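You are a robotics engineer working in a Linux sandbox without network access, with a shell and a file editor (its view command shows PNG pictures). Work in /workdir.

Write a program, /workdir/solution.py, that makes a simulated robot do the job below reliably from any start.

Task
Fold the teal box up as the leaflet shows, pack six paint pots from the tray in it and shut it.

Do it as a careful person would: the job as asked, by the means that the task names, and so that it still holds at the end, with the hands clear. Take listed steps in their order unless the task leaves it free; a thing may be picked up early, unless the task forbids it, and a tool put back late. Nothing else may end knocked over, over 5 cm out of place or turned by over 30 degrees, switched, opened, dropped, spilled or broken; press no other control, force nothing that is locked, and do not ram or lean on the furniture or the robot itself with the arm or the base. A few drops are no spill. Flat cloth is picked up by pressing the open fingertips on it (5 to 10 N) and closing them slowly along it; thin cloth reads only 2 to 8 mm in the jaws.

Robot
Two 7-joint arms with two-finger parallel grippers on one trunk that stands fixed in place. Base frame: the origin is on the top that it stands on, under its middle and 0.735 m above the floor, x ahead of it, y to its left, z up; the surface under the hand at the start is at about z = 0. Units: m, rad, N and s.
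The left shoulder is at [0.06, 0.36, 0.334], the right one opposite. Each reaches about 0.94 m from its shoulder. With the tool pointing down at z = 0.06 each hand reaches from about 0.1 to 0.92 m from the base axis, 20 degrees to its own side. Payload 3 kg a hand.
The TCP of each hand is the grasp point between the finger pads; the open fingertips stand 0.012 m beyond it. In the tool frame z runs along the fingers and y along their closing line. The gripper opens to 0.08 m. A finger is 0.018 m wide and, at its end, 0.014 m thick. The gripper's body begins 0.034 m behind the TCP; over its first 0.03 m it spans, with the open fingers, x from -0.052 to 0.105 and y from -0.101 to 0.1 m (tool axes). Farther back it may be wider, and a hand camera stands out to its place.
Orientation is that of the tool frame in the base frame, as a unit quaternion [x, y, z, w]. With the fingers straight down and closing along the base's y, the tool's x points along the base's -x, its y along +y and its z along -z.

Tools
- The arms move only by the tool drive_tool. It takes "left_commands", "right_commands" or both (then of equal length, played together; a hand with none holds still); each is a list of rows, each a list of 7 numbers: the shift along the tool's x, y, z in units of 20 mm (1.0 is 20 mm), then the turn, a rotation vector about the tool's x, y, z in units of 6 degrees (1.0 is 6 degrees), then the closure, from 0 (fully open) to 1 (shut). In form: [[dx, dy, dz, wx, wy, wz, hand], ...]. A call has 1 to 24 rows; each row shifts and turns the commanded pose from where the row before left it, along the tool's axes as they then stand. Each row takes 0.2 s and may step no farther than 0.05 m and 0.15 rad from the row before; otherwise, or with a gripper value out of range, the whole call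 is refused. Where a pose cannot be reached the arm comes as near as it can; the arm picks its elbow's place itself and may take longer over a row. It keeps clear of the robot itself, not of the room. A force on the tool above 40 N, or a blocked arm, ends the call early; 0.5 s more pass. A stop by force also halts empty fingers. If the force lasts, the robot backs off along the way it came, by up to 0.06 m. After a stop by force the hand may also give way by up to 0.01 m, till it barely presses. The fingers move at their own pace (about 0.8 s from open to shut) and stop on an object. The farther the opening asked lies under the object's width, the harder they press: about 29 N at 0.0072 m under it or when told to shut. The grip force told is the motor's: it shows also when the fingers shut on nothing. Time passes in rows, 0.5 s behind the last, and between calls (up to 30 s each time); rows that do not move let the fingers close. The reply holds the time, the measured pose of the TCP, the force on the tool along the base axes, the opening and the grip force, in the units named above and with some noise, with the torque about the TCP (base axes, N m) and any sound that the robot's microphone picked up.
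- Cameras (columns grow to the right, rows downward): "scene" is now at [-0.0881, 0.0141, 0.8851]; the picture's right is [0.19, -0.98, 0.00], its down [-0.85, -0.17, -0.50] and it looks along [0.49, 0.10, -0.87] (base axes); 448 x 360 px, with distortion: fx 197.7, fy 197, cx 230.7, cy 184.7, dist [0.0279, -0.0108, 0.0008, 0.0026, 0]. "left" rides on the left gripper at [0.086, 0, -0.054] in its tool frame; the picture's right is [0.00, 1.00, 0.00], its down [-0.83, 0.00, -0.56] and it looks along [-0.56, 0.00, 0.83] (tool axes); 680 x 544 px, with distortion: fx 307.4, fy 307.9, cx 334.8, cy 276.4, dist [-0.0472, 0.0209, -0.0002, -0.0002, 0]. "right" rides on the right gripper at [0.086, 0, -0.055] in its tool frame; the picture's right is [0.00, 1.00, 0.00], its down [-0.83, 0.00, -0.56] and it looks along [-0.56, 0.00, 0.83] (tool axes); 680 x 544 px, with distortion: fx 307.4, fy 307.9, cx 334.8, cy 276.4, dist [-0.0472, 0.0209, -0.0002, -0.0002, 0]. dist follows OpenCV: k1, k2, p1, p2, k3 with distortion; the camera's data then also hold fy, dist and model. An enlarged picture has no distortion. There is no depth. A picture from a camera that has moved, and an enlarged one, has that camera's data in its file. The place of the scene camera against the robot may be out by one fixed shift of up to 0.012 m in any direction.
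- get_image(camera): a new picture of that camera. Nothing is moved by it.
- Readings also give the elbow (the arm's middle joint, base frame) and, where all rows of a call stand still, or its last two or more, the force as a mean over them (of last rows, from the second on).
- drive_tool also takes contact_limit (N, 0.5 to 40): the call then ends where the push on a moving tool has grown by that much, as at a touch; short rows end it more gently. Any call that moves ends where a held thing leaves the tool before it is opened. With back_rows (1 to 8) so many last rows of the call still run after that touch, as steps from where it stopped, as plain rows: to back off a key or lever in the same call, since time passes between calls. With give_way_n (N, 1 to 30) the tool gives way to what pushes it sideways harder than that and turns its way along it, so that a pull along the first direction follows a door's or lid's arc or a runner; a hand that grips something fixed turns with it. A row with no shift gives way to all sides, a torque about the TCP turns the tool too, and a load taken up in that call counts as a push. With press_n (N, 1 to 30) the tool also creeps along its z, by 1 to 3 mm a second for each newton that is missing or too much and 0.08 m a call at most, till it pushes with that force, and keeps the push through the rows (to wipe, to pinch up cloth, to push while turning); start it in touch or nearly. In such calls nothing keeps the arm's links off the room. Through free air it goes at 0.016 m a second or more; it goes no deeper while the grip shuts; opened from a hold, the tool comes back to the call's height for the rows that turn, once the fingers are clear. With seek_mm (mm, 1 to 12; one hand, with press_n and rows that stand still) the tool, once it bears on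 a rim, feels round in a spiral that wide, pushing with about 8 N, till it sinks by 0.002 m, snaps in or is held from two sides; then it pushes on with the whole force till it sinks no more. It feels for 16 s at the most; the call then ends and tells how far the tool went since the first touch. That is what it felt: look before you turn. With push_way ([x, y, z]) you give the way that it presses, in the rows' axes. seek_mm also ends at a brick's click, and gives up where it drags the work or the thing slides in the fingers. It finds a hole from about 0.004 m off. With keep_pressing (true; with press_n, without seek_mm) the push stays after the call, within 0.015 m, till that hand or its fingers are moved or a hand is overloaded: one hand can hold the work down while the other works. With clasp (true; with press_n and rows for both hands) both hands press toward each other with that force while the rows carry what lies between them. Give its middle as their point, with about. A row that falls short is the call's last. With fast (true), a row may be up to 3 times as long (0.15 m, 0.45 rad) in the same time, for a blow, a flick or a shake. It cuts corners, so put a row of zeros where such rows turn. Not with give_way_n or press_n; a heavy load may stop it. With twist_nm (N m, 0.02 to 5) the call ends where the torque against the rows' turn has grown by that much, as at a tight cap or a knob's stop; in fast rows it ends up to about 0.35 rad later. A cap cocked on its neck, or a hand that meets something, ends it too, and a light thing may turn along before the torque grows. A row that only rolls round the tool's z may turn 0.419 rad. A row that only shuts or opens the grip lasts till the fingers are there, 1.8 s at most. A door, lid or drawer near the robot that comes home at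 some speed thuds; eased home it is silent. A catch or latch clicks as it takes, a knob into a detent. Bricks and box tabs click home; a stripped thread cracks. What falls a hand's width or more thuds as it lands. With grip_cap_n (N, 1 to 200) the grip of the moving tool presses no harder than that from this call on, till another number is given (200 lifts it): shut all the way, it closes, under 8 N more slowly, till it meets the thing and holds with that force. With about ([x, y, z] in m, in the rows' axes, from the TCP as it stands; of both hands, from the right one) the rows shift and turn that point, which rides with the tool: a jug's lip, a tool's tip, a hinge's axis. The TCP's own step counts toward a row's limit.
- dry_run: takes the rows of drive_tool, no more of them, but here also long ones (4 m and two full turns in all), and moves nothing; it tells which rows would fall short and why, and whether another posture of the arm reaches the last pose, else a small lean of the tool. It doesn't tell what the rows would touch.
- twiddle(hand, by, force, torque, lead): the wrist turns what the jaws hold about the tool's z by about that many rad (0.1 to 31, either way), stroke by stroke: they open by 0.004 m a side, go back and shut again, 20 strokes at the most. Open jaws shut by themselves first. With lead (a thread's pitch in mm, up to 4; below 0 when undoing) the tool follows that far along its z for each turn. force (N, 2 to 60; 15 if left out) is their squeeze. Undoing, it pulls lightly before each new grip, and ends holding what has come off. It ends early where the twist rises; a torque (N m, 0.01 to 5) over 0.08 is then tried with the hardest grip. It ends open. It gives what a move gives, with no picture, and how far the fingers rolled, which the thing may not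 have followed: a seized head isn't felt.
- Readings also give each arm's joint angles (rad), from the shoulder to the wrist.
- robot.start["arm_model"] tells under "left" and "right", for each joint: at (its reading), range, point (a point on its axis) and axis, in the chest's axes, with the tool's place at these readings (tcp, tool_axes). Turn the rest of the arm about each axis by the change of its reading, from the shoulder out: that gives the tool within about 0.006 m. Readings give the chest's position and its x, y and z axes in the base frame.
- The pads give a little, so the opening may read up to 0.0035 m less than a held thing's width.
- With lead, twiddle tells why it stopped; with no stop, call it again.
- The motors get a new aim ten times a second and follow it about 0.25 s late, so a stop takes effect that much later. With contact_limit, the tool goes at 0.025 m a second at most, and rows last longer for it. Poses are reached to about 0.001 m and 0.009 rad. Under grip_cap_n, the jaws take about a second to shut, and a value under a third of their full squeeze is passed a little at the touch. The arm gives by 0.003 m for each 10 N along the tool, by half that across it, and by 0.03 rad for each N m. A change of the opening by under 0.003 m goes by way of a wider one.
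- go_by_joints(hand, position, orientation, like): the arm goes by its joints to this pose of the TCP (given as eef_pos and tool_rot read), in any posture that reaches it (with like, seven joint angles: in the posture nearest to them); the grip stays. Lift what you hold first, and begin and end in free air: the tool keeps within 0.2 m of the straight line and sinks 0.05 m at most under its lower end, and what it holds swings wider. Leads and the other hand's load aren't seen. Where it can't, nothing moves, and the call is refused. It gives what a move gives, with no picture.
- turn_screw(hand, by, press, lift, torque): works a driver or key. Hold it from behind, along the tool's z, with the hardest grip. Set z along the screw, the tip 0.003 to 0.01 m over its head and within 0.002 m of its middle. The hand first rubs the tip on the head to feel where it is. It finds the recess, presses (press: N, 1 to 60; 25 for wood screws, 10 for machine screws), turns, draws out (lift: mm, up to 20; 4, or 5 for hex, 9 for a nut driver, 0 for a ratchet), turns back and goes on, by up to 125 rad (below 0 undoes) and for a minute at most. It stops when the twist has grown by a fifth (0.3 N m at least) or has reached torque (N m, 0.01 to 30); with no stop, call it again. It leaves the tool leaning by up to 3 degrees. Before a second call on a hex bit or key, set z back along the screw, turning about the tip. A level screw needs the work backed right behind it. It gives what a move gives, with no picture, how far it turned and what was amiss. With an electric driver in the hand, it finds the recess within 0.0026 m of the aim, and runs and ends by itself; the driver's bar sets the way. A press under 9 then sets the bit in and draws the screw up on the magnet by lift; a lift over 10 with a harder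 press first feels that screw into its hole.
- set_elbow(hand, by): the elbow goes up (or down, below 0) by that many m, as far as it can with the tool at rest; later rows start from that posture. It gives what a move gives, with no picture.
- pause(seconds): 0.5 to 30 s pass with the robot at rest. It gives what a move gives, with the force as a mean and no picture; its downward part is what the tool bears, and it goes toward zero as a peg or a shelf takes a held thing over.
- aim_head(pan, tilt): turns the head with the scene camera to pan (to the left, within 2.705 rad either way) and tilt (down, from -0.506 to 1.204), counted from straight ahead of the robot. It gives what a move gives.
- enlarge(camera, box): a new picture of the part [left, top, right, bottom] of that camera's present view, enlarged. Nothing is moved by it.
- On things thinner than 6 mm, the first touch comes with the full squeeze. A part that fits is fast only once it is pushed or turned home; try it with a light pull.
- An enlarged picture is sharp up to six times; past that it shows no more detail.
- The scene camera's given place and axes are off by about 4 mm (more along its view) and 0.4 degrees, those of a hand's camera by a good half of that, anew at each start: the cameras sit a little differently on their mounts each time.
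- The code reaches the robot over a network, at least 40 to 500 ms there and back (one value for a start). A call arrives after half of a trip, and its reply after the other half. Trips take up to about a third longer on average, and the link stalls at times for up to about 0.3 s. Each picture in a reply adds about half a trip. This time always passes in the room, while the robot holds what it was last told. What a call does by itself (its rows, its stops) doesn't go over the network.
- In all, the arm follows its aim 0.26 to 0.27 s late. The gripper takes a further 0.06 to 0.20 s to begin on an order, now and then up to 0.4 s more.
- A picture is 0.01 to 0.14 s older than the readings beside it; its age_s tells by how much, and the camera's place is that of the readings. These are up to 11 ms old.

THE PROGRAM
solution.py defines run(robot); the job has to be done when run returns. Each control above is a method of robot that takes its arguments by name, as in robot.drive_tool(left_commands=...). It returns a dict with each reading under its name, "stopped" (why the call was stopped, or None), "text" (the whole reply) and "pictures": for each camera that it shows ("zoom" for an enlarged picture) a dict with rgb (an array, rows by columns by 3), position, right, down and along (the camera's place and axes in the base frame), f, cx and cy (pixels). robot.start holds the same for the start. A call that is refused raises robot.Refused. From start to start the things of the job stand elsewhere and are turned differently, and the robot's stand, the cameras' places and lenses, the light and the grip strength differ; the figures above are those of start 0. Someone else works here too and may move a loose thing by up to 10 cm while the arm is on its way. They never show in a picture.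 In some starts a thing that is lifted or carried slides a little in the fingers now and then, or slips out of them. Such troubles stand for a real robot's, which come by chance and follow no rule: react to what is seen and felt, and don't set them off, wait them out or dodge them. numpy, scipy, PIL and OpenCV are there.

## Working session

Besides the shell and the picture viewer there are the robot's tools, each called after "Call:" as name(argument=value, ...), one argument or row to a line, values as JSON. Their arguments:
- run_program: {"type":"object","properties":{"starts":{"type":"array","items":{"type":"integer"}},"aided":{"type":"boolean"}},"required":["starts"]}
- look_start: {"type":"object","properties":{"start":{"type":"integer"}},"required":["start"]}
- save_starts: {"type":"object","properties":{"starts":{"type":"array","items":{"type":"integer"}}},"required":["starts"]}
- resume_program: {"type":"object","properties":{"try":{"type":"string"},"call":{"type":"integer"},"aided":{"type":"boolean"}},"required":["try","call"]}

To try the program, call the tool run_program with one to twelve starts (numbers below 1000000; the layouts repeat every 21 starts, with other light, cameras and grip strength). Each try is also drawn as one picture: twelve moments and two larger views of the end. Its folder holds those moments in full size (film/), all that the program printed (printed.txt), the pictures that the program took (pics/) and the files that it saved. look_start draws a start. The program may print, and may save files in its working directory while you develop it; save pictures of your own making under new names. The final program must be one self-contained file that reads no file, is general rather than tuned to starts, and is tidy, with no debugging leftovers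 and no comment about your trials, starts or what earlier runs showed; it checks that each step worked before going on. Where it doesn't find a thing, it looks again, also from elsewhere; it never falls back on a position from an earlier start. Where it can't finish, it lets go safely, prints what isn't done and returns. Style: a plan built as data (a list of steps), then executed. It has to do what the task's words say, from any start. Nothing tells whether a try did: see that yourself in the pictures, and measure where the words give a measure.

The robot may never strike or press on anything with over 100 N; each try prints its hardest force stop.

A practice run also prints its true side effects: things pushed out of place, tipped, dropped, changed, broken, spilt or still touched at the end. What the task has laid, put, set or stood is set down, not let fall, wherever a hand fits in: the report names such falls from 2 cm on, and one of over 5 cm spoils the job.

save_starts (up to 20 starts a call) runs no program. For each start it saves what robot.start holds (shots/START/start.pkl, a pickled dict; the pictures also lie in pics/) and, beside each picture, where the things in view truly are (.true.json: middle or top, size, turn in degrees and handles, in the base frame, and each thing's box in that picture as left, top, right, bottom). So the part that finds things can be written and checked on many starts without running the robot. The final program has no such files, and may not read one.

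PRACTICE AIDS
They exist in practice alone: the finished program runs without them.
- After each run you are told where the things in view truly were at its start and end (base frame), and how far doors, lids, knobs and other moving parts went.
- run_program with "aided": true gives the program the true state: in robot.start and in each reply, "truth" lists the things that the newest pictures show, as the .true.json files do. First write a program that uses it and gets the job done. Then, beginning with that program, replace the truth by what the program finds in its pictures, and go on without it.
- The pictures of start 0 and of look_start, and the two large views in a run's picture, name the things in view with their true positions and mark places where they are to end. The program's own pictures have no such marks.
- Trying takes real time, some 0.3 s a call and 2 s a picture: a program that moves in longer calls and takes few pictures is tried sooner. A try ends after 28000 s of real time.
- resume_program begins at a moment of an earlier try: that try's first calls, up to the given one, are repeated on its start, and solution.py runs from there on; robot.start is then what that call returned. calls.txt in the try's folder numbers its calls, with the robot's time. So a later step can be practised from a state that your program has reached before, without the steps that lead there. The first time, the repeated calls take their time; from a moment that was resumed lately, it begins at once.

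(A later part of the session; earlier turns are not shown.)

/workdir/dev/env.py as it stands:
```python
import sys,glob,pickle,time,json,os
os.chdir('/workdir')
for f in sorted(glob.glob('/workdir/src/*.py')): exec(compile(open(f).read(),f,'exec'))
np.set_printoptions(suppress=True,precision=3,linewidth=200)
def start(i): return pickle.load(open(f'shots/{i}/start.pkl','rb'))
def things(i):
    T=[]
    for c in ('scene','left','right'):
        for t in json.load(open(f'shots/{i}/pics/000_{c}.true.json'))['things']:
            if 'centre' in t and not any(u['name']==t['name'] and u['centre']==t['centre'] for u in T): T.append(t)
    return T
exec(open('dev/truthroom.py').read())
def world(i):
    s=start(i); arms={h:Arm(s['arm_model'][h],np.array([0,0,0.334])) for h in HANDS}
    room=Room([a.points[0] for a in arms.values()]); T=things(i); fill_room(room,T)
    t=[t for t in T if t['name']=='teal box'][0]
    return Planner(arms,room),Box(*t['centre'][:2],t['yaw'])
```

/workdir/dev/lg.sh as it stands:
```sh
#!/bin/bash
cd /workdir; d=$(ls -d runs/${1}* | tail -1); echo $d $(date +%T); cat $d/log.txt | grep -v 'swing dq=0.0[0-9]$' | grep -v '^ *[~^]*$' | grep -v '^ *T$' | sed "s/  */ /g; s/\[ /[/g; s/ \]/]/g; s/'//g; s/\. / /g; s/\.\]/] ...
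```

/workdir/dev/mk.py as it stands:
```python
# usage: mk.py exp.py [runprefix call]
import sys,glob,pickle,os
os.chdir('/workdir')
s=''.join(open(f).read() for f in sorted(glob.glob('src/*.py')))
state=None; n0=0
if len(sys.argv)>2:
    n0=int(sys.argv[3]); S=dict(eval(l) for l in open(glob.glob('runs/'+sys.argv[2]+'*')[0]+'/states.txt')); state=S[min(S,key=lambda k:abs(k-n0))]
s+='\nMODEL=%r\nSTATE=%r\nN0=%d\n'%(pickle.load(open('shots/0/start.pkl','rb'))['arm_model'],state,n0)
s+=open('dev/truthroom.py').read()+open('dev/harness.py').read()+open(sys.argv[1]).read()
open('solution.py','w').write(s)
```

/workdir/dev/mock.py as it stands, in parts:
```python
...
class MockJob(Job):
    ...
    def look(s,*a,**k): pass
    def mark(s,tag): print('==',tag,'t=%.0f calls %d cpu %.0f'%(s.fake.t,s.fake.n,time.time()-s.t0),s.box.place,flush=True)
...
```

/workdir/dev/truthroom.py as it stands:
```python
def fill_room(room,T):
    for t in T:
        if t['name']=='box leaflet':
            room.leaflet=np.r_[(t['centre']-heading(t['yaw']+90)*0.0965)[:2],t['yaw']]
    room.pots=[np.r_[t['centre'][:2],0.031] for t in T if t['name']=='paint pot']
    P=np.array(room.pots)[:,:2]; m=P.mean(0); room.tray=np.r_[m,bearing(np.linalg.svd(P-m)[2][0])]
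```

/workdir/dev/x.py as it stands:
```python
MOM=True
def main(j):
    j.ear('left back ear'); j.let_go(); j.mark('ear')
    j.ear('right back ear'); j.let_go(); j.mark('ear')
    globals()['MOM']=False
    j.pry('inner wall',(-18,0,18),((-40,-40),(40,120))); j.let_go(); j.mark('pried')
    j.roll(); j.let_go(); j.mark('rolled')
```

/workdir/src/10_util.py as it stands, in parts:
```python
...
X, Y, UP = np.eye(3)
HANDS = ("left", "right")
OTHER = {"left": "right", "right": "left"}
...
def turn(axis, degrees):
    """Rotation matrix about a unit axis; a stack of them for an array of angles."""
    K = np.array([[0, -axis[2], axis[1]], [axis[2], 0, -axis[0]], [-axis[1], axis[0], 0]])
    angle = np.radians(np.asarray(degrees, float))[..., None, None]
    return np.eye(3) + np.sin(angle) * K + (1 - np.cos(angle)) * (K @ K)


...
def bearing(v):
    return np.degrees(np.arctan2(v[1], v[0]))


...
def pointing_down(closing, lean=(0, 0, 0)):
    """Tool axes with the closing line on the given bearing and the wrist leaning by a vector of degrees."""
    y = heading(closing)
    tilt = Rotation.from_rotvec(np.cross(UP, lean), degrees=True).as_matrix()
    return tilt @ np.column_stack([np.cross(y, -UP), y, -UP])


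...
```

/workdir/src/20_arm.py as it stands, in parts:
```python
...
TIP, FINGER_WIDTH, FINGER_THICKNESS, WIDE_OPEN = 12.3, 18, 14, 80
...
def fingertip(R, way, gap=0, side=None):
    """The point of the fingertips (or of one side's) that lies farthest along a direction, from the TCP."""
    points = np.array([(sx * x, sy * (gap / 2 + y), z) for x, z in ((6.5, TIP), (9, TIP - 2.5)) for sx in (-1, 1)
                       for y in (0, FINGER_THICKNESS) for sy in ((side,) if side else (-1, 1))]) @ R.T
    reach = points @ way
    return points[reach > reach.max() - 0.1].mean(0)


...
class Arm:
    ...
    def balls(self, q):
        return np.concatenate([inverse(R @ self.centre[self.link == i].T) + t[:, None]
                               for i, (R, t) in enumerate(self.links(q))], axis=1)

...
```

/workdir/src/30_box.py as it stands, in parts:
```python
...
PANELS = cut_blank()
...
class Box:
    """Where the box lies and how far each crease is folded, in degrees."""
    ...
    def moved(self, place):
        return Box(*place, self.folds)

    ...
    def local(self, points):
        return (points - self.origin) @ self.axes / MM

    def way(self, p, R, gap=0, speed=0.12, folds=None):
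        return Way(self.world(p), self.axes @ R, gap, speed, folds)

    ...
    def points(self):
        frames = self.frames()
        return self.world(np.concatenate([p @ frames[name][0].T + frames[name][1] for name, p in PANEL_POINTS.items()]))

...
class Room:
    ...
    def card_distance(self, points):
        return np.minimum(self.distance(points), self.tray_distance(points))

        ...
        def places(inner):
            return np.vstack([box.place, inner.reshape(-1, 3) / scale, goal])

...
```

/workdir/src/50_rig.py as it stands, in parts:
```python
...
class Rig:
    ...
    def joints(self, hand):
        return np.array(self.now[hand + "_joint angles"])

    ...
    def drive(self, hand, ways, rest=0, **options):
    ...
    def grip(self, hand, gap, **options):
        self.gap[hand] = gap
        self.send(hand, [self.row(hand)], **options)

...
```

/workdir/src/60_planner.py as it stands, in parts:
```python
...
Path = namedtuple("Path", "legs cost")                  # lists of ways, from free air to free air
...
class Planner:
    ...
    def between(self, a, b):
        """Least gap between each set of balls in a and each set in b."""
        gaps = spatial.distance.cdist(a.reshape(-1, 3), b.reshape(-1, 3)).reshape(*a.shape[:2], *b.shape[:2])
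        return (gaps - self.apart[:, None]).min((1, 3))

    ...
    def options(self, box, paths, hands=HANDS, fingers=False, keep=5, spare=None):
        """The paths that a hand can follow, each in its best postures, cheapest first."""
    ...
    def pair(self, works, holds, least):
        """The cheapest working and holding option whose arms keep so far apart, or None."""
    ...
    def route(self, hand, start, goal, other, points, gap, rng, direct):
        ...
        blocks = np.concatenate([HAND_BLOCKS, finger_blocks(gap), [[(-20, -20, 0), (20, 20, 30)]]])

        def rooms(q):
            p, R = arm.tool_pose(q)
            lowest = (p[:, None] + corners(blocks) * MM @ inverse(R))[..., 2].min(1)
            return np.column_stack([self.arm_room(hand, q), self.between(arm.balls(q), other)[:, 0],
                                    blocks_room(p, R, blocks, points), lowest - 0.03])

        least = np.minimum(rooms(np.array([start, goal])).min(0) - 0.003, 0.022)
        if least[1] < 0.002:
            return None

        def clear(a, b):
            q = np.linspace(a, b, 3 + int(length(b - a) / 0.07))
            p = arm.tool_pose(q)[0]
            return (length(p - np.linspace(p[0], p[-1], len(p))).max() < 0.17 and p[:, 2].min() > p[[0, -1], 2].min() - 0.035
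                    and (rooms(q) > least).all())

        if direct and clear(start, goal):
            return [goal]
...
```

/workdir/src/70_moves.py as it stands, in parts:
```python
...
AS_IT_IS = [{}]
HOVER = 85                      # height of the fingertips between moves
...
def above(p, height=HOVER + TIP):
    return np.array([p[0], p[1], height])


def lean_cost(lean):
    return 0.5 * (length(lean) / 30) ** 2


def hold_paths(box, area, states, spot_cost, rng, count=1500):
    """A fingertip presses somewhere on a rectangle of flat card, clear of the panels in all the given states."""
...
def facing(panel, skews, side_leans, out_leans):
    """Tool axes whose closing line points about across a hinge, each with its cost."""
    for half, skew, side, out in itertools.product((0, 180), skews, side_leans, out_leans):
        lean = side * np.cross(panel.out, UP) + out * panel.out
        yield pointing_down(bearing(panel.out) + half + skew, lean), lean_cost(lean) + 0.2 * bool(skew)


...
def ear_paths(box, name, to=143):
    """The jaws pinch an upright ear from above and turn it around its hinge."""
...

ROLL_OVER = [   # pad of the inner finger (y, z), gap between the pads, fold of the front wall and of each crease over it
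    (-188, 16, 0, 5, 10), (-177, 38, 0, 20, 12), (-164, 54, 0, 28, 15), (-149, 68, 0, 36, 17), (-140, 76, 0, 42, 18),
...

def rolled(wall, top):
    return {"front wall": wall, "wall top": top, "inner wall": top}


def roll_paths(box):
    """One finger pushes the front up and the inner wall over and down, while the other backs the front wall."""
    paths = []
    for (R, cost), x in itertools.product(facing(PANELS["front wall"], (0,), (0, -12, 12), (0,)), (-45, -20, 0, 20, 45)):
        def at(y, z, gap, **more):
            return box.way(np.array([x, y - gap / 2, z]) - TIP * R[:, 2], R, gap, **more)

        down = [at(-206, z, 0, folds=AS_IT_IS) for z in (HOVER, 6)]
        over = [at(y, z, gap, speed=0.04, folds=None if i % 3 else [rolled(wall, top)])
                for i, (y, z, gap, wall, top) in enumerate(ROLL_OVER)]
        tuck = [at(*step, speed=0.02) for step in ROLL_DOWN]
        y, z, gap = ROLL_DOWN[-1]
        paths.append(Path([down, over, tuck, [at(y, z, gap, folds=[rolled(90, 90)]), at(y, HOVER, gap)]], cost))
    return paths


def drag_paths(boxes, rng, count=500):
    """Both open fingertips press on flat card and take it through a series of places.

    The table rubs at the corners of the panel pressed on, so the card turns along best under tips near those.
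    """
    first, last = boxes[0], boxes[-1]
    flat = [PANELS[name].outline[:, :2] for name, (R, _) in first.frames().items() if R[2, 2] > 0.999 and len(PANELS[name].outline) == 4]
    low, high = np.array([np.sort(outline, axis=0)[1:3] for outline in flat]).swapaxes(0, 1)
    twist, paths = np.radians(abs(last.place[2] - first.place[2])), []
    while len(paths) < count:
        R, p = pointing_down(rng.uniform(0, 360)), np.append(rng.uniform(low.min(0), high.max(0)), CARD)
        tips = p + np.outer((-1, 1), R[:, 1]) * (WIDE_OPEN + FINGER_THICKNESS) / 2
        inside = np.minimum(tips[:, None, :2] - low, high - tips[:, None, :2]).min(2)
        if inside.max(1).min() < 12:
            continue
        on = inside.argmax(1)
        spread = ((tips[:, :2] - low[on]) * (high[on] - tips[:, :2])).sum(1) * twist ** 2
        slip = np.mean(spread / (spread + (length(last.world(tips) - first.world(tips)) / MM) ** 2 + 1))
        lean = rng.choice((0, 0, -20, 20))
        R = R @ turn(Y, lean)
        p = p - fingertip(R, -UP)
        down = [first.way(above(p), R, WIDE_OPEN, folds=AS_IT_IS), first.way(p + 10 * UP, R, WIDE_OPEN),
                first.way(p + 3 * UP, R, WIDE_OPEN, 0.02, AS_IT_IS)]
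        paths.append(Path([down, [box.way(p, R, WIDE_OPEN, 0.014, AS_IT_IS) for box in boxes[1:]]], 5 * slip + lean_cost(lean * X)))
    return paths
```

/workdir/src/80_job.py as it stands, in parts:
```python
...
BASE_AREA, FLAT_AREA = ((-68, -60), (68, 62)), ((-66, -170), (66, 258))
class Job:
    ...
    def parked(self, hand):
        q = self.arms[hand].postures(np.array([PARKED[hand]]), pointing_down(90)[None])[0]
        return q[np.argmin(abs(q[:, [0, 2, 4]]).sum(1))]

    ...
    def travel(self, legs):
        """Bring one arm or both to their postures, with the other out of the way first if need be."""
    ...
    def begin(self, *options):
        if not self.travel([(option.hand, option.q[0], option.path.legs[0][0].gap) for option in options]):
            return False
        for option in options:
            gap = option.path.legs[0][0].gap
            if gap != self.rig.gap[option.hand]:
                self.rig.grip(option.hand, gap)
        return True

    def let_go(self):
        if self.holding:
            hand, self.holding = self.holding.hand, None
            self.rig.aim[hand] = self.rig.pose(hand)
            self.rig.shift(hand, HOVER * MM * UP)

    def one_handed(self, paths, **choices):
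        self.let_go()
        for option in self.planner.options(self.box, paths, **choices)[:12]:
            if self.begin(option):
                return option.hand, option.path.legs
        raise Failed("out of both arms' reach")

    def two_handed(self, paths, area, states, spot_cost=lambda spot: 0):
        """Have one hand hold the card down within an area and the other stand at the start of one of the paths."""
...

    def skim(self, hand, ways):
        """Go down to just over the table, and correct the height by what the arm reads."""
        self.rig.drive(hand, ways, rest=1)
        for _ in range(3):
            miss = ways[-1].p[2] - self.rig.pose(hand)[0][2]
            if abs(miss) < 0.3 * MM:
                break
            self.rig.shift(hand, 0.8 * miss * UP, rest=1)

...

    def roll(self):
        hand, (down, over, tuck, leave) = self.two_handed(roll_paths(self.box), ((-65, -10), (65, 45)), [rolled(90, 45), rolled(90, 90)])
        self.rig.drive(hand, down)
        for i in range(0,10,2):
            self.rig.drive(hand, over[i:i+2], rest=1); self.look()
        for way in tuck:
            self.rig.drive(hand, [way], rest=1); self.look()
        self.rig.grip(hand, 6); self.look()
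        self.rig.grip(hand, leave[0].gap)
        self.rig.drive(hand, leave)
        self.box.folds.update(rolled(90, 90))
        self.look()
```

```bash
cd /workdir && cat > dev/t9.py <<'E'
exec(open('/workdir/dev/env.py').read())
pl,b0=world(int(sys.argv[1])); rng=np.random.default_rng(0)
def desc(o):
    w=o.path.legs[1][0]; R=box.axes.T@w.R
    return '%s c%.2f p%s cam%.0f lean%s gap%d'%(o.hand[0],o.cost,np.round(box.local(w.p)[:2]),bearing(R[:,0]),np.round(np.degrees(-R[:2,2])),w.gap)
for place in [(0.30,0.19,-13),(0.34,0.19,-5),(0.36,0.19,0),(0.34,0.15,-5),(0.30,0.12,-15),(0.36,0.25,0),(0.33,0.22,-20)]:
  box=Box(*place,{'left side':78,'right side':78}); print(place,'%.0f'%(pl.room.card_distance(box.points()).min()*1e3))
  for n in ('left back ear','right back ear'):
    W=pl.options(box,ear_paths(box,n))
    H=pl.options(box,hold_paths(box,FLAT_AREA,[{n:a} for a in (0,40,80,120,150)],lambda s:0,rng),hands={OTHER[o.hand] for o in W},fingers=True,keep=2)
    P=pl.pair(W,H,0.012)
    print('  ',n,[sum(o.hand==h for o in W) for h in HANDS],*([desc(P[0]),'|',desc(P[1])] if P else ['NONE']))
E
python3 dev/t9.py 11
```

```text
(0.3, 0.19, -13) 50
   left back ear [0, 8] NONE
   right back ear [9, 13] l c0.24 p[ 79. 116.] cam96 lean[  1. -12.] gap0 | r c0.01 p[  77. -177.] cam25 lean[-2.  0.] gap0
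(0.34, 0.19, -5) 51
   left back ear [3, 10] l c0.91 p[-79. 119.] cam84 lean[-0. -0.] gap0 | r c0.04 p[ -57. -160.] cam-96 lean[ 0. -6.] gap0
   right back ear [14, 9] l c0.14 p[ 79. 116.] cam96 lean[  1. -12.] gap0 | r c0.02 p[ -42. -173.] cam-178 lean[1. 1.] gap0
(0.36, 0.19, 0) 56
   left back ear [3, 11] l c0.67 p[-79. 116.] cam-96 lean[ -1. -12.] gap0 | r c0.51 p[ -46. -182.] cam-74 lean[27. -3.] gap80
   right back ear [14, 10] l c0.15 p[ 79. 116.] cam96 lean[  1. -12.] gap0 | r c0.01 p[ -13. -165.] cam-64 lean[1. 0.] gap0
(0.34, 0.15, -5) 11
   left back ear [2, 15] r c0.15 p[-79. 116.] cam84 lean[ -1. -12.] gap0 | l c0.62 p[ 10. 254.] cam78 lean[29.  9.] gap80
   right back ear [13, 14] l c0.16 p[ 79. 116.] cam96 lean[  1. -12.] gap0 | r c0.03 p[  -9. -154.] cam-49 lean[-2. -2.] gap0
(0.3, 0.12, -15) -10
   left back ear [3, 12] l c0.79 p[-79. 116.] cam-96 lean[ -1. -12.] gap0 | r c0.09 p[  90. -199.] cam44 lean[-7.  6.] gap80
   right back ear [14, 15] l c0.16 p[ 79. 116.] cam96 lean[  1. -12.] gap0 | r c0.08 p[  77. -150.] cam-84 lean[-1. -2.] gap0
(0.36, 0.25, 0) 84
   left back ear [3, 6] l c0.91 p[-79. 119.] cam84 lean[-0. -0.] gap0 | r c0.06 p[  87. -213.] cam-161 lean[-6.  6.] gap80
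   right back ear [13, 5] l c0.18 p[ 79. 116.] cam96 lean[  1. -12.] gap0 | r c0.02 p[  -9. -154.] cam-80 lean[-4. -1.] gap0
(0.33, 0.22, -20) 61
   left back ear [2, 7] l c0.96 p[-79. 119.] cam-96 lean[-0. -0.] gap0 | r c0.32 p[  43. -154.] cam-30 lean[ -3. -21.] gap0
   right back ear [14, 10] l c0.15 p[ 79. 116.] cam96 lean[  1. -12.] gap0 | r c0.00 p[ -49. -182.] cam-172 lean[-0.  0.] gap0
```

```bash
cd /workdir && sed -i "s/^def main(j):/def main(j):\n    j.drag((0.35,0.2,-4)); j.mark('moved')/" dev/x.py && python3 dev/mock.py dev/x.py 11 028 133 2>&1 | tail -12 && python3 dev/mk.py dev/x.py 028 133
```

```text
== pried t=106 calls 53 cpu 6 [ 0.35  0.2  -4.  ]
Traceback (most recent call last):
  File "/workdir/dev/mock.py", line 50, in <module>
    main(j)
    ~~~~^^^
  File "<string>", line 8, in main
  File "/workdir/src/80_job.py", line 160, in roll
    hand, (down, over, tuck, leave) = self.two_handed(roll_paths(self.box), ((-65, -10), (65, 45)), [rolled(90, 45), rolled(90, 90)])
                                      ~~~~~~~~~~~~~~~^^^^^^^^^^^^^^^^^^^^^^^^^^^^^^^^^^^^^^^^^^^^^^^^^^^^^^^^^^^^^^^^^^^^^^^^^^^^^^^^
  File "/workdir/src/80_job.py", line 95, in two_handed
    raise Failed("no room for both hands")
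Failed: no room for both hands
```

```bash
cd /workdir && python3 - <<'E'
p='src/70_moves.py'; s=open(p).read()
a=s.index('ROLL_OVER = ['); b=s.index('def drag_paths')
s=s[:a]+'''def rolled(wall, top):
    return {"front wall": wall, "wall top": top, "inner wall": top}


FRONT_UP = [    # leading edge of the fingertip (y, z), fold of the front wall and of each crease over it
    (-180, 12, 0, 14), (-163, 38, 18, 15), (-150, 54, 28, 17), (-135, 66, 37, 19), (-115, 72, 52, 19), (-90, 74, 72, 19),
    (-68, 72, 90, 19), (-60, 70, 95, 19)]
ROLL_OVER = [   # tip of the inner finger's pad (y, z), gap between the pads, outward lean of the hand, folds as above
    (-138, 70, 38, 20, 45, 15), (-110, 80, 38, 20, 64, 16), (-76, 80, 38, 20, 88, 18), (-55, 71, 38, 20, 90, 30),
    (-48, 65, 38, 20, 90, 38), (-43, 59, 38, 20, 90, 45), (-42, 51, 38, 10, 90, 51), (-41, 42, 38, 0, 90, 58),
    (-41, 34, 38, 0, 90, 64), (-45, 29, 34, 0, 90, 68), (-49, 23, 30, 0, 90, 74), (-54, 19, 25, 0, 90, 78),
    (-59, 16, 20, 0, 90, 82), (-65, 16, 15, 0, 90, 88)]


def front_paths(box):
    """A fingertip gets behind the raised inner wall and pushes the whole front up against the ears."""
    paths = []
    for (R, cost), x in itertools.product(facing(PANELS["front wall"], (0, 90), (0, -15, 15), (0, 12, 24)), (-15, 0, 15)):
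        def at(y, z, **more):
            return box.way(np.array([x, y, z]) - fingertip(R, Y - UP), R, **more)

        down = [at(-196, z, folds=AS_IT_IS) for z in (HOVER, 10)]
        push = [at(y, z, speed=0.05, folds=[rolled(wall, top)] if i % 2 else None) for i, (y, z, wall, top) in enumerate(FRONT_UP)]
        paths.append(Path([down, push, [at(-150, 70, speed=0.07), at(-160, 115, folds=AS_IT_IS)]], cost))
    return paths


def roll_paths(box):
    """One finger pushes the inner wall over the ears and down, while the other backs the front wall."""
    paths = []
    for half, side, x in itertools.product((90, 270), (0, -12, 12), (-20, 0, 20)):
        def at(y, z, gap, lean=0, **more):
            R = turn(X, lean) @ pointing_down(half, side * X)
            return box.way(np.array([x, y, z]) - turn(X, lean) @ Y * gap / 2 - TIP * R[:, 2], R, gap, **more)

        down = [at(-180, z, 38, 20, folds=AS_IT_IS) for z in (115, 62)]
        over = [at(*step[:4], speed=0.04 if i < 3 else 0.02, folds=None if i % 3 else [rolled(*step[4:])])
                for i, step in enumerate(ROLL_OVER)]
        leave = [at(-62, z, 22, folds=[rolled(90, 90)]) for z in (16, HOVER)]
        paths.append(Path([down, over, leave], lean_cost(side * X) + abs(x) / 100))
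    return paths


'''+s[b:]
open(p,'w').write(s)
p='src/80_job.py'; s=open(p).read()
a=s.index('    def roll(')
s=s[:a]+'''    def front(self):
        hand, (down, push, leave) = self.two_handed(front_paths(self.box), ((-50, 0), (50, 55)), [rolled(90, 20)])
        self.rig.drive(hand, down)
        for i in range(0,8,2):
            self.rig.drive(hand, push[i:i+2], rest=2); self.look()
        self.rig.drive(hand, leave)
        self.box.folds.update(rolled(45, 15))
        self.look()

    def roll(self):
        hand, (down, over, leave) = self.two_handed(roll_paths(self.box), ((-50, 90), (50, 250)), [rolled(90, 45), rolled(90, 90)])
        self.rig.drive(hand, down)
        for i in range(0,14,2):
            self.rig.drive(hand, over[i:i+2], rest=2); self.look()
        self.rig.grip(hand, 4); self.look()
        self.rig.grip(hand, leave[0].gap)
        self.rig.drive(hand, leave)
        self.box.folds.update(rolled(90, 90))
        self.look()
'''
open(p,'w').write(s)
E
sed -i "s/^    j.roll()/    j.front(); j.let_go(); j.mark('front')\n    j.roll()/" dev/x.py;  python3 dev/mock.py dev/x.py 11 028 133 2>&1 | tail -14 && python3 dev/mk.py dev/x.py 028 133
```

```text
 r c0.51 p[36. 53.] cam171 lean[-0. -0.] gap80 
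== moved t=20 calls 9 cpu 1 [ 0.35  0.2  -4.  ]
 r c0.10 p[ -95. -205.] cam-44 lean[ 2. 12.] gap80  l c0.99 p[-79. 119.] cam84 lean[-0. -0.] gap0 
== ear t=52 calls 24 cpu 3 [ 0.35  0.2  -4.  ]
 r c0.01 p[ -35. -170.] cam-129 lean[-3. -0.] gap0  l c0.17 p[ 79. 116.] cam96 lean[  1. -12.] gap0 
== ear t=83 calls 40 cpu 4 [ 0.35  0.2  -4.  ]
 l c0.22 p[75. 17.] cam83 lean[-8. -4.] gap80  r c0.01 p[ -18. -203.] cam180 lean[-0. -0.] gap0 
== pried t=106 calls 53 cpu 5 [ 0.35  0.2  -4.  ]
 l c0.32 p[-8. 80.] cam46 lean[ 8. -1.] gap80  r c0.20 p[ -15. -188.] cam-90 lean[-0. -0.] gap0 
== front t=132 calls 65 cpu 7 [ 0.35  0.2  -4.  ]
 l c0.09 p[ 83. 256.] cam-58 lean[-7. -2.] gap80  r c0.04 p[  -0. -160.] cam180 lean[  0. -20.] gap38 
== rolled t=170 calls 84 cpu 9 [ 0.35  0.2  -4.  ]
```

Call:
resume_program(
  try="028_start11",
  call=133,
  aided=true,
)

```text
start 11: the program ran to its end; ended at 288 s after 9 calls; force stops 0; side effects: none; picture: runs/030_start11/film.png
truly, at the start (base frame, m): teal box middle [0.196, 0.149, 0.002], turned -61.0 degrees; paint pot middle [0.165, -0.119, 0.018], turned -57.0 degrees; teal box inside top [0.197, 0.15, 0.003], turned -61.0 degrees; paint pot middle [0.257, -0.151, 0.018], turned -55.0 degrees; paint pot middle [0.101, -0.149, 0.018], turned -85.0 degrees; paint pot middle [0.13, -0.21, 0.018], turned -71.0 degrees; paint pot middle [0.193, -0.181, 0.018], turned -83.0 degrees; paint pot middle [0.228, -0.09, 0.018], turned -69.0 degrees; folded blue t-shirt middle [0.326, -0.467, 0.031], turned -89.0 degrees; folded green t-shirt middle [0.328, -0.463, 0.01], turned -91.0 degrees; box leaflet middle [0.641, 0.166, 0.133], turned -101.0 degrees; teal box right lid wing middle [0.421, 0.161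, 0.002], turned to 0.0 degrees (shut 90.0, open 0.0); teal box right back ear middle [0.338, 0.103, 0.002], turned to 0.0 degrees (shut 90.0, open 0.0)
truly, at the end (base frame, m): teal box middle [0.338, 0.197, 0.002], turned -8.0 degrees; paint pot middle [0.165, -0.119, 0.018], turned -57.0 degrees; teal box inside top [0.338, 0.199, 0.003], turned -8.0 degrees; paint pot middle [0.257, -0.151, 0.018], turned -55.0 degrees; paint pot middle [0.101, -0.149, 0.018], turned -85.0 degrees; paint pot middle [0.13, -0.21, 0.018], turned -71.0 degrees; paint pot middle [0.193, -0.181, 0.018], turned -83.0 degrees; paint pot middle [0.228, -0.09, 0.018], turned -69.0 degrees; teal box right back ear middle [0.445, 0.284, 0.025], turned to -0.7 degrees (shut 90.0, open 0.0); teal box right side middle [0.431, 0.184, 0.025], turned to 68.4 degrees (shut 90.0, open 0.0); teal box lid middle [0.367, 0.394, 0.002], turned to -0.0 degrees (shut 90.0, open 0.0); teal box back wall middle [0.353, 0.298, 0.002], turned to 0.0 degrees (shut 90.0, open 0.0); teal box right lid wing middle [0.465, 0.383, 0.002], turned to 0.3 degrees (shut 90.0, open 0.0); teal box lid flap middle [0.38, 0.486, 0.002], turned to 0.3 degrees (shut 90.0, open 0.0); teal box right front ear middle [0.393, 0.108, 0.036], turned to 75.0 degrees (shut 90.0, open 0.0); teal box left back ear middle [0.258, 0.312, 0.024], turned to -1.3 degrees (shut 90.0, open 0.0)
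truly, parts that move: teal box right lid wing turns from 90 (shut) to 0 (open) degrees: 0 at the start, 0 to 0.3 on the way, 0.3 at the end; teal box right back ear turns from 90 (shut) to 0 (open) degrees: 0 at the start, -0.7 to 0 on the way, -0.7 at the end; teal box right front ear turns from 90 (shut) to 0 (open) degrees: 75.2 at the start, 75 to 75.2 on the way, 75 at the end; teal box lid flap turns from 90 (shut) to 0 (open) degrees: 0.3 at the start, 0.3 to 0.3 on the way, 0.3 at the end; teal box lid turns from 90 (shut) to 0 (open) degrees: 0 at the start, 0 to 0 on the way, -0 at the end; teal box front wall turns from 90 (shut) to 0 (open) degrees: 0.1 at the start, 0.1 to 0.1 on the way, 0.1 at the end; teal box left front ear turns from 90 (shut) to 0 (open) degrees: 75 at the start, 75 to 75 on the way, 75 at the end; teal box right side turns from 90 (shut) to 0 (open) degrees: 68.4 at the start, 68.4 to 68.4 on the way, 68.4 at the end
```

```bash
cd /workdir && dev/lg.sh
```

```text
runs/030_start11 18:01:35
 opt r c0.51 p[36 53] cam171 lean[-0 -0] gap80
137 t277 r [33.2 50.6 97.5] F [-0 -0.1 0.1] M [0.04 -0.06 -0.01] o79.5 h-0
138 t279 r [32.7 51.1 18.4] F [-0.2 -0.4 0] M [0.03 -0.02 0] o79.5 h-1
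139 t281 r [33 52.3 15.1] F [-1 -3.9 12.1] M [-0.28 0.04 -0.02] o79.8 h0
140 t286 r [66.5 76.5 15.2] F [-3.8 -2.5 14.3] M [-0.2 -0.01 -0.09] o79.6 h-0
141 t288 r [68.1 74 92] F [0.3 0.5 0.9] M [0.03 0.02 0.02] o79.8 h0
 T @[0.338 0.197 -8] RS=68 RFE=75
 opt l c0.48 p[27 -139] cam125 lean[11 -16] gap80
 opt l c0.49 p[27 -139] cam125 lean[11 -16] gap80
 opt r c0.51 p[27 -139] cam125 lean[11 -16] gap80
 opt r c0.52 p[27 -139] cam125 lean[11 -16] gap80
 opt r c0.55 p[7 -129] cam70 lean[-7 -18] gap80
 opt r c0.56 p[7 -129] cam70 lean[-7 -18] gap80
 opt l c0.76 p[7 -129] cam70 lean[-7 -18] gap80
 opt r c1.01 p[-6 -42] cam-2 lean[-0 -0] gap80
 opt r c1.03 p[-6 -42] cam-2 lean[-0 -0] gap80
 opt l c1.08 p[7 -129] cam70 lean[-7 -18] gap80
 opt r c1.15 p[-33 -49] cam-149 lean[-0 -0] gap80
 opt r c1.17 p[-33 -49] cam-149 lean[-0 -0] gap80
 File "solution.py", line 1054, in main
 j.drag((0.35,0.2,-4)); j.mark(moved)
 File "solution.py", line 902, in drag
 hand, (down, along) = self.one_handed(drag_paths(boxes, self.rng), fingers=True, keep=2)
 File "solution.py", line 869, in one_handed
 raise Failed("out of both arms reach")
<run_path>.Failed: out of both arms reach
```

```bash
cd /workdir && python3 - <<'E'
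p='src/70_moves.py'; s=open(p).read()
s+='''

def carry_paths(boxes):
    """The jaws pinch a standing wall and slide the box through a series of places."""
    first, paths = boxes[0], []
    walls = [PANELS[name] for name in ("left side", "right side") if first.folds.get(name, 0) > 55]
    if first.folds.get("inner wall") == 90:
        walls.append(PANELS["front wall"]._replace(hinge=-73.2 * Y))
    for wall, along in itertools.product(walls, (-30, 0, 30)):
        for R, cost in facing(wall, (0,), (0, -18, 18), (0,)):
            p = above(wall.hinge + along * np.cross(wall.out, UP), 28) - TIP * R[:, 2]
            down = [first.way(q, R, 56, folds=AS_IT_IS) for q in (above(p), p)]
            slide = [box.way(p, R, 0, 0.07, AS_IT_IS) for box in boxes[1:]]
            paths.append(Path([down, slide, [boxes[-1].way(above(p), R, 40, folds=AS_IT_IS)]], cost))
    return paths
'''
open(p,'w').write(s)
p='src/80_job.py'; s=open(p).read()
s=s.replace('''    def skim(''','''    def carry(self, goal):
        boxes = [self.box.moved(place) for place in self.room.slide(self.box, goal)]
        hand, (down, slide, leave) = self.one_handed(carry_paths(boxes))
        self.rig.drive(hand, down)
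        self.rig.grip(hand, 0)
        self.rig.drive(hand, slide, rest=1)
        self.rig.grip(hand, leave[0].gap)
        self.rig.drive(hand, leave)
        self.box = boxes[-1]
        self.look()

    def skim(''')
s=s.replace('''        if not self.travel([(option.hand, option.q[0], option.path.legs[0][0].gap) for option in options]):
            return False
''','''        legs = [(option.hand, option.q[0], option.path.legs[0][0].gap) for option in options]
        idle = OTHER[options[0].hand]
        if len(options) == 1 and self.planner.between(self.arms[options[0].hand].balls(options[0].q),
                                                      self.arms[idle].balls(self.rig.joints(idle)[None])).min() < 0.04:
            legs.insert(0, (idle, self.parked(idle), 0))
        if not self.travel(legs):
            return False
''')
open(p,'w').write(s)
p='src/60_planner.py'; s=open(p).read()
s=s.replace('''        least = np.minimum(rooms(np.array([start, goal])).min(0) - 0.003, 0.022)
        if least[1] < 0.002:
            return None
''','''        ends = rooms(np.array([start, goal]))
        least = np.minimum(ends.min(0) - 0.003, 0.022)
        if ends[1, 1] < 0.005:
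            return None
''')
open(p,'w').write(s)
E
sed -i "s/j.drag((0.35,0.2,-4))/j.carry((0.355,0.2,-2))/" dev/x.py;  python3 dev/mock.py dev/x.py 11 028 133 2>&1 | tail -14 | head -3 && python3 dev/mk.py dev/x.py 028 133
```

```text
 r c0.01 p[88. 33.] cam-89 lean[-0. -0.] gap0 
== moved t=17 calls 10 cpu 0 [ 0.355  0.2   -2.   ]
 r c0.14 p[  26. -170.] cam75 lean[-10. -10.] gap0  l c1.14 p[-79. 116.] cam-96 lean[ -1. -12.] gap0 
```

Call:
resume_program(
  try="028_start11",
  call=133,
  aided=true,
)

```text
start 11: the program ran to its end; ended at 446 s after 97 calls; force stops 1, the hardest at 52 N; side effects: paint box inner is still touched; paint box lid is still touched; picture: runs/031_start11/film.png
truly, at the start (base frame, m): teal box middle [0.196, 0.149, 0.002], turned -61.0 degrees; paint pot middle [0.165, -0.119, 0.018], turned -57.0 degrees; teal box inside top [0.197, 0.15, 0.003], turned -61.0 degrees; paint pot middle [0.257, -0.151, 0.018], turned -55.0 degrees; paint pot middle [0.101, -0.149, 0.018], turned -85.0 degrees; paint pot middle [0.13, -0.21, 0.018], turned -71.0 degrees; paint pot middle [0.193, -0.181, 0.018], turned -83.0 degrees; paint pot middle [0.228, -0.09, 0.018], turned -69.0 degrees; folded blue t-shirt middle [0.326, -0.467, 0.031], turned -89.0 degrees; folded green t-shirt middle [0.328, -0.463, 0.01], turned -91.0 degrees; box leaflet middle [0.641, 0.166, 0.133], turned -101.0 degrees; teal box right lid wing middle [0.421, 0.161, 0.002], turned to 0.0 degrees (shut 90.0, open 0.0); teal box right back ear middle [0.338, 0.103, 0.002], turned to 0.0 degrees (shut 90.0, open 0.0)
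truly, at the end (base frame, m): teal box middle [0.356, 0.205, 0.002], turned -2.0 degrees; paint pot middle [0.165, -0.119, 0.018], turned -57.0 degrees; teal box inside top [0.356, 0.207, 0.003], turned -2.0 degrees; paint pot middle [0.257, -0.151, 0.018], turned -55.0 degrees; paint pot middle [0.101, -0.149, 0.018], turned -85.0 degrees; paint pot middle [0.13, -0.21, 0.018], turned -71.0 degrees; paint pot middle [0.193, -0.181, 0.018], turned -83.0 degrees; paint pot middle [0.228, -0.09, 0.018], turned -69.0 degrees; teal box wall top middle [0.353, 0.132, 0.056], turned to 8.6 degrees (shut 90.0, open 0.0); teal box inner wall middle [0.354, 0.157, 0.064], turned to 68.2 degrees (shut 90.0, open 0.0); teal box lid middle [0.364, 0.404, 0.002], turned to -0.0 degrees (shut 90.0, open 0.0); teal box front wall middle [0.353, 0.13, 0.027], turned to 92.9 degrees (shut 90.0, open 0.0); teal box right lid wing middle [0.463, 0.403, 0.002], turned to 0.3 degrees (shut 90.0, open 0.0); teal box right front ear middle [0.415, 0.135, 0.033], turned to 100.8 degrees (shut 90.0, open 0.0); teal box left front ear middle [0.291, 0.141, 0.033], turned to 101.5 degrees (shut 90.0, open 0.0); teal box lid flap middle [0.368, 0.497, 0.002], turned to 0.3 degrees (shut 90.0, open 0.0)
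truly, parts that move: teal box right lid wing turns from 90 (shut) to 0 (open) degrees: 0 at the start, 0 to 0.3 on the way, 0.3 at the end; teal box right back ear turns from 90 (shut) to 0 (open) degrees: 0 at the start, -0.7 to 142.6 on the way, 74.9 at the end; teal box right front ear turns from 90 (shut) to 0 (open) degrees: 75.2 at the start, 75.1 to 105 on the way, 100.8 at the end; teal box lid flap turns from 90 (shut) to 0 (open) degrees: 0.3 at the start, 0.3 to 0.3 on the way, 0.3 at the end; teal box lid turns from 90 (shut) to 0 (open) degrees: 0 at the start, -0.1 to 0.1 on the way, -0 at the end; teal box front wall turns from 90 (shut) to 0 (open) degrees: 0.1 at the start, -0.3 to 94.2 on the way, 92.9 at the end; teal box left front ear turns from 90 (shut) to 0 (open) degrees: 75 at the start, 74.8 to 106.8 on the way, 101.5 at the end; teal box right side turns from 90 (shut) to 0 (open) degrees: 68.4 at the start, 68.4 to 90.2 on the way, 79.4 at the end
```

```bash
cd /workdir && dev/lg.sh
```

```text
runs/031_start11 18:11:50
 opt r c0.01 p[88 33] cam-89 lean[-0 -0] gap0
136 t274 r [84.3 30.1 97.3] F [0.4 -0.1 0.1] M [-0.04 0 -0.02] o55.6 h-0
137 t275 r [84 30 39.3] F [-0.4 0.6 -0.1] M [-0.02 0.01 0.03] o55.6 h0
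138 t276 r [83.4 30.1 40.3] F [-0.6 0.3 1.4] M [0.01 0.06 -0.02] o2.5 h0
139 t280 r [126 66.5 40.2] F [0.7 -0 -0.2] M [0.03 -0.01 -0.02] o2.5 h0
140 t281 r [125.9 66.9 40.3] F [-0.1 0 -0.1] M [0.01 0.02 0.03] o39.6 h0
141 t282 r [126.7 67.3 97.9] F [-0 0.5 0.1] M [0 -0.02 -0.01] o39.6 h-0
 T @[0.355 0.201 -2] RS=79 RFE=75
== moved call 142 real 33 cpu 1
 opt r c0.14 p[26 -170] cam75 lean[-10 -10] gap0
 opt l c1.15 p[-79 116] cam-96 lean[-1 -12] gap0
146 t296 l swing dq=0.14
147 t298 r [26 -169.7 102.9] F [0 0.1 0] M [-0.02 0.02 0.03] o0.0 h-0
148 t299 l [-84.2 116.8 96.8] F [-0.2 -0.1 0] M [-0.01 -0.01 -0.02] o56.3 h-0
149 t301 r [24.9 -169.7 21] F [-0.8 0.4 0.3] M [0.06 -0.01 0] o0.0 h-1
150 t303 r [25 -169.8 16.4] F [-2.1 -4.3 16] M [-0.21 0.18 0.02] o0.0 h0
151 t304 l [-84.4 116.7 40.3] F [-0.9 -1 0] M [0 0 0] o56.3 h26
152 t306 l [-84.4 117 40.7] F [-0.3 0.5 -0.1] M [0.01 -0.04 -0.01] o2.7 h26
153 t308 l [-52.3 102.7 40.5] F [0.8 1.4 3.7] M [-0.07 0.09 0.05] o2.7 h25
 T @[0.354 0.201 -2] LBE=48 LS=90
155 t311 l [-39.8 68.8 40.2] F [-0.3 -0.2 3.6] M [-0.05 0.16 -0.02] o2.7 h25
 T @[0.354 0.201 -2] LBE=95 LFE=75
157 t314 l [-56 38.2 40.1] F [-2 -3 6.9] M [0.08 0.29 0.18] o2.7 h25
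 T @[0.354 0.201 -2] LBE=142 LS=91
159 t317 l [-40 83.6 39.8] F [0.6 1.8 4.6] M [0.01 0.13 -0.02] o2.7 h25
160 t319 l [-40.1 83.6 40] F [0.2 -0.2 0.1] M [0.02 0.05 0] o23.4 h25
161 t321 l [-39.8 83 97.5] F [-0.6 0.4 -0.3] M [-0.02 0.02 -0.01] o23.4 h25
 T @[0.354 0.201 -2] LBE=75 LS=78
163 t323 r [26.1 -168.9 90.1] F [0.3 1.2 -0.1] M [-0.02 0.02 -0.01] o0.0 h1
== ear call 163 real 129 cpu 2
 opt r c0.03 p[-57 -160] cam-96 lean[0 -6] gap0
 opt l c0.14 p[79 116] cam96 lean[1 -12] gap0
166 t335 l [84.3 116.7 97.2] F [0 0 0.1] M [-0.02 0.01 0] o55.5 h-0
167 t337 r [-56.7 -160.1 19] F [-0.3 -0.2 -0.6] M [-0.01 0.02 0.02] o0.0 h0
168 t338 r [-56.8 -160.3 15.5] F [-3.1 -5.1 17.4] M [-0.3 0.04 -0.01] o0.0 h-0
169 t340 l [84.9 116.1 40.7] F [-0.8 0.2 -0.4] M [0.02 0.01 -0.02] o55.5 h24
170 t341 l [84.7 116.1 39.8] F [0 0.1 0.2] M [0.04 0.01 -0.01] o2.5 h24
171 t344 l [51.8 103.2 39.6] F [-0.4 -0.6 2.4] M [-0.05 -0.02 -0.09] o2.5 h24
 T @[0.354 0.201 -2] RBE=47 RS=90
173 t347 l [40.7 69.7 39.6] F [0.4 1.5 2.5] M [-0.05 -0.08 0.03] o2.5 h24
 T @[0.354 0.201 -2] RBE=95
175 t350 l [57.3 39.4 39.9] F [1.6 2.3 0] M [0.09 -0.06 -0.25] o2.4 h24
 T @[0.354 0.202 -2] RBE=143
177 t353 l [40.9 82.6 39.7] F [0.6 1.5 0.4] M [0.05 -0.01 0.07] o2.2 h24
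178 t354 l [41.2 81.8 39.6] F [0 0.8 0.1] M [0.02 0 -0.02] o23.4 h24
179 t355 l [40 82.3 95.1] F [0.6 -0.3 0.6] M [-0.01 -0 0.01] o23.4 h24
 T @[0.354 0.202 -2] RBE=75 RS=80
181 t357 r [-56.6 -161.5 91.7] F [0.3 -0.8 -0.1] M [0.04 -0.01 0.03] o0.0 h0
== ear call 181 real 215 cpu 4
 opt l c0.27 p[16 61] cam22 lean[0 -10] gap80
 opt r c0.01 p[-18 -203] cam180 lean[-0 -0] gap0
184 t366 l [16.5 60.7 109.6] F [-0.1 -0.2 0.2] M o79.8 h-0
185 t368 l [16.7 60.3 27.1] F [-0 0.1 -0.9] M o79.8 h-1
186 t369 l [16.8 60.3 21.2] F [-0.4 3.8 15] M o79.3 h0
187 t372 r [-17.3 -202.4 14.8] F [0.3 -0.6 -0.6] M o0.0 h24
188 t373 r [-18.2 -202.6 13] F [-0.7 0.3 1] M o0.0 h23
189 t376 r [-18.6 -195.1 13.3] F [-2 -19.2 6] M o0.0 h24
190 t377 r [-18.7 -192.4 26.2] F [-1.9 -15.9 2.6] M o0.0 h24
 T @[0.354 0.203 -2] IW=8 WT=7
192 t379 r [-18.8 -186 41.5] F [-1.6 -18.3 7.6] M o0.0 h25
 T @[0.354 0.203 -2] IW=20 WT=14
194 t380 r [-18.8 -170.1 54.9] F [-6 -12.2 17.6] M o0.0 h25
 T @[0.354 0.203 -2] IW=56 WT=5
196 t382 r [-19.4 -186.9 96.8] F [-0.4 0.2 -0.8] M o0.0 h24
 T @[0.354 0.203 -2] IW=25 WT=0
198 t384 l [15.9 55.7 99] F [0.5 0.2 0.5] M o80.1 h0
== pried call 198 real 267 cpu 5
 opt l c0.48 p[-30 91] cam-143 lean[23 5] gap80
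 opt r c0.11 p[-15 -196] cam180 lean[0 -12] gap0
202 t398 l [-30.3 91.6 29] F [-0.1 -0.5 0.8] M o80.1 h0
203 t400 l [-29.9 91 23] F [-3.4 2.8 15.1] M o79.1 h0
204 t401 r [-14 -212.7 18.7] F [0 -0.7 -0.1] M o0.0 h23
205 t404 r [-15.6 -179.4 47.6] F [-1.5 -1.8 0.3] M o0.0 h24
 T @[0.354 0.202 -2] IW=40 WT=6 FW=6
207 t406 r [-14.5 -150.3 75.8] F [-1.8 -1.7 -0.2] M o0.0 h24
 T @[0.355 0.202 -2] IW=50 WT=11 FW=23
209 t408 r [-14.8 -106.5 85.4] F [0.7 -2.4 1.7] M o0.0 h24
 T @[0.355 0.202 -2] IW=72 WT=13 FW=44
211 t410 r [-15.7 -75.7 81.2] F [1 -0.9 1.8] M o0.0 h24
 T @[0.355 0.202 -2] IW=80 WT=12 FW=66 LFE=81 RFE=82
213 t413 r [-15.6 -176.3 123.9] F [-0.3 0.9 1.1] M o0.0 h24
 T @[0.355 0.202 -2] IW=42 WT=0 LS=74
215 t415 l [-30.6 91 100.9] F [0.4 0.4 0.7] M o80.0 h0
== front call 215 real 328 cpu 7
 opt l c0.14 p[46 220] cam168 lean[6 -2] gap0
 opt r c0.05 p[0 -160] cam-0 lean[-0 -20] gap38
219 t429 l [46 219.4 101.1] F [0.1 -0 -0.1] M o0.0 h0
220 t430 r [0.2 -202.1 119.7] F [-0.1 -0.1 0.1] M o37.9 h-0
221 t432 l [45.6 219 19.1] F [-0.5 0.1 0.2] M o0.0 h0
222 t434 l [45.2 219.2 15.9] F [-4.7 -0.4 19.6] M o0.0 h-0
223 t435 r [0.8 -203.2 66.7] F [-0.8 -0.3 0.6] M o37.9 h28
224 t438 r [0 -132.9 85.5] F [0.6 -0.7 0] M o37.8 h26
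 T @[0.355 0.202 -2] IW=58 WT=4 FW=51 RFE=76 LFE=75
226 t442 r [-0.4 -77.3 76.9] F [1.6 -1.1 1.6] M o38.0 h26
 T @[0.355 0.202 -2] WT=6 IW=64 FW=86 RFE=91 LFE=92
228 t444 r [-0.2 -66.3 70.4] F [-3.9 -7.6 14.6] M o37.9 h25
 T @[0.355 0.202 -2] WT=11 FW=94 RFE=105 LFE=107
230 t446 r [1 -62.3 75.9] F [0.9 -1.6 6.7] M o37.9 h4 stopped in row 5 (right hand): the force on the tool passed its limit at 52 N (the readings are from after the stop); the commanded pose is now the measured one
ol(**{hand + "_commands": rows[i:i + 24]}, **options),
 may_stop="contact_limit" in options)
 File "solution.py", line 407, in take
 raise Failed(reply["stopped"])
<run_path>.Failed: stopped in row 5 (right hand): the force on the tool passed its limit at 52 N (the readings are from after the stop); the commanded pose is now the measured one
```

```bash
cd /workdir && python3 - <<'E'
p='src/70_moves.py'; s=open(p).read()
a=s.index('def rolled('); b=s.index('def front_paths')
s=s[:a]+'''def rolled(*degrees):
    return dict(zip(("front wall", "wall top", "inner wall"), degrees))


FRONT_UP = [    # leading edge of the fingertip (y, z) and the folds of the front's three creases
    (-180, 12, (0, 0, 25)), (-163, 38, (6, 6, 40)), (-150, 54, (15, 9, 45)), (-135, 66, (23, 11, 50)),
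    (-115, 72, (33, 12, 62)), (-90, 74, (44, 13, 72)), (-68, 72, (60, 12, 78)), (-56, 70, (70, 12, 80))]
ROLL_OVER = [   # tip of the inner finger's pad (y, z), gap between the pads and the folds
    (-152, 66, 38, (31, 0, 42)), (-114, 79, 38, (51, 4, 58)), (-78, 78, 38, (68, 8, 70)), (-66, 69, 38, (73, 10, 81)),
    (-59, 59, 38, (77, 11, 92)), (-57, 44, 33, (80, 15, 115)), (-58, 36, 29, (81, 20, 122)), (-60, 29, 25, (82, 25, 128)),
    (-61, 20, 21, (86, 45, 120)), (-64, 16, 17, (88, 60, 112)), (-66, 16, 13, (90, 80, 97))]


'''+s[b:]
s=s.replace("folds=[rolled(wall, top)] if i % 2 else None) for i, (y, z, wall, top) in enumerate(FRONT_UP)]","folds=[rolled(*folds)] if i % 2 else None) for i, (y, z, folds) in enumerate(FRONT_UP)]")
a=s.index('def roll_paths('); b=s.index('def drag_paths')
s=s[:a]+'''def roll_paths(box):
    """One finger pushes the inner wall over the ears and down, while the other backs the front wall.

    The front stays short of upright until the inner wall has pressed the ears down and so drawn the sides in.
    """
    paths = []
    for (R, cost), x in itertools.product(facing(PANELS["front wall"], (0,), (0, -12, 12), (0,)), (-20, 0, 20)):
        def at(y, z, gap, **more):
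            return box.way(np.array([x, y - gap / 2, z]) - TIP * R[:, 2], R, gap, **more)

        down = [at(-185, z, 38, folds=AS_IT_IS) for z in (110, 56)]
        over = [at(y, z, gap, speed=0.04 if i < 3 else 0.02, folds=None if i % 3 else [rolled(*folds)])
                for i, (y, z, gap, folds) in enumerate(ROLL_OVER)]
        leave = [at(-62, z, 22, folds=[rolled(90, 90, 90)]) for z in (16, HOVER)]
        paths.append(Path([down, over, leave], cost + abs(x) / 100))
    return paths


'''+s[b:]
open(p,'w').write(s)
p='src/80_job.py'; s=open(p).read()
s=s.replace('[rolled(90, 20)]','[rolled(70, 12, 80)]').replace('rolled(45, 15)','rolled(33, 0, 42)').replace('[rolled(90, 45), rolled(90, 90)]','AS_IT_IS').replace('rolled(90, 90))','rolled(90, 90, 90))')
s=s.replace('''        for i in range(0,14,2):
            self.rig.drive(hand, over[i:i+2], rest=2); self.look()''','''        self.rig.drive(hand, over[:2])
        for way in over[2:]:
            self.rig.drive(hand, [way], rest=2); self.look()''')
open(p,'w').write(s)
E
cat > dev/x.py <<'E'
def main(j):
    j.roll(); j.let_go(); j.mark('rolled')
E
python3 dev/mock.py dev/x.py 11 031 215 2>&1 | tail -4 && python3 dev/mk.py dev/x.py 031 215
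```

```text
 l c0.13 p[ 97. 199.] cam84 lean[-7. -6.] gap80  r c0.22 p[   0. -171.] cam0 lean[-0. -0.] gap38 
== rolled t=42 calls 23 cpu 2 [ 0.355  0.202 -2.   ]
```

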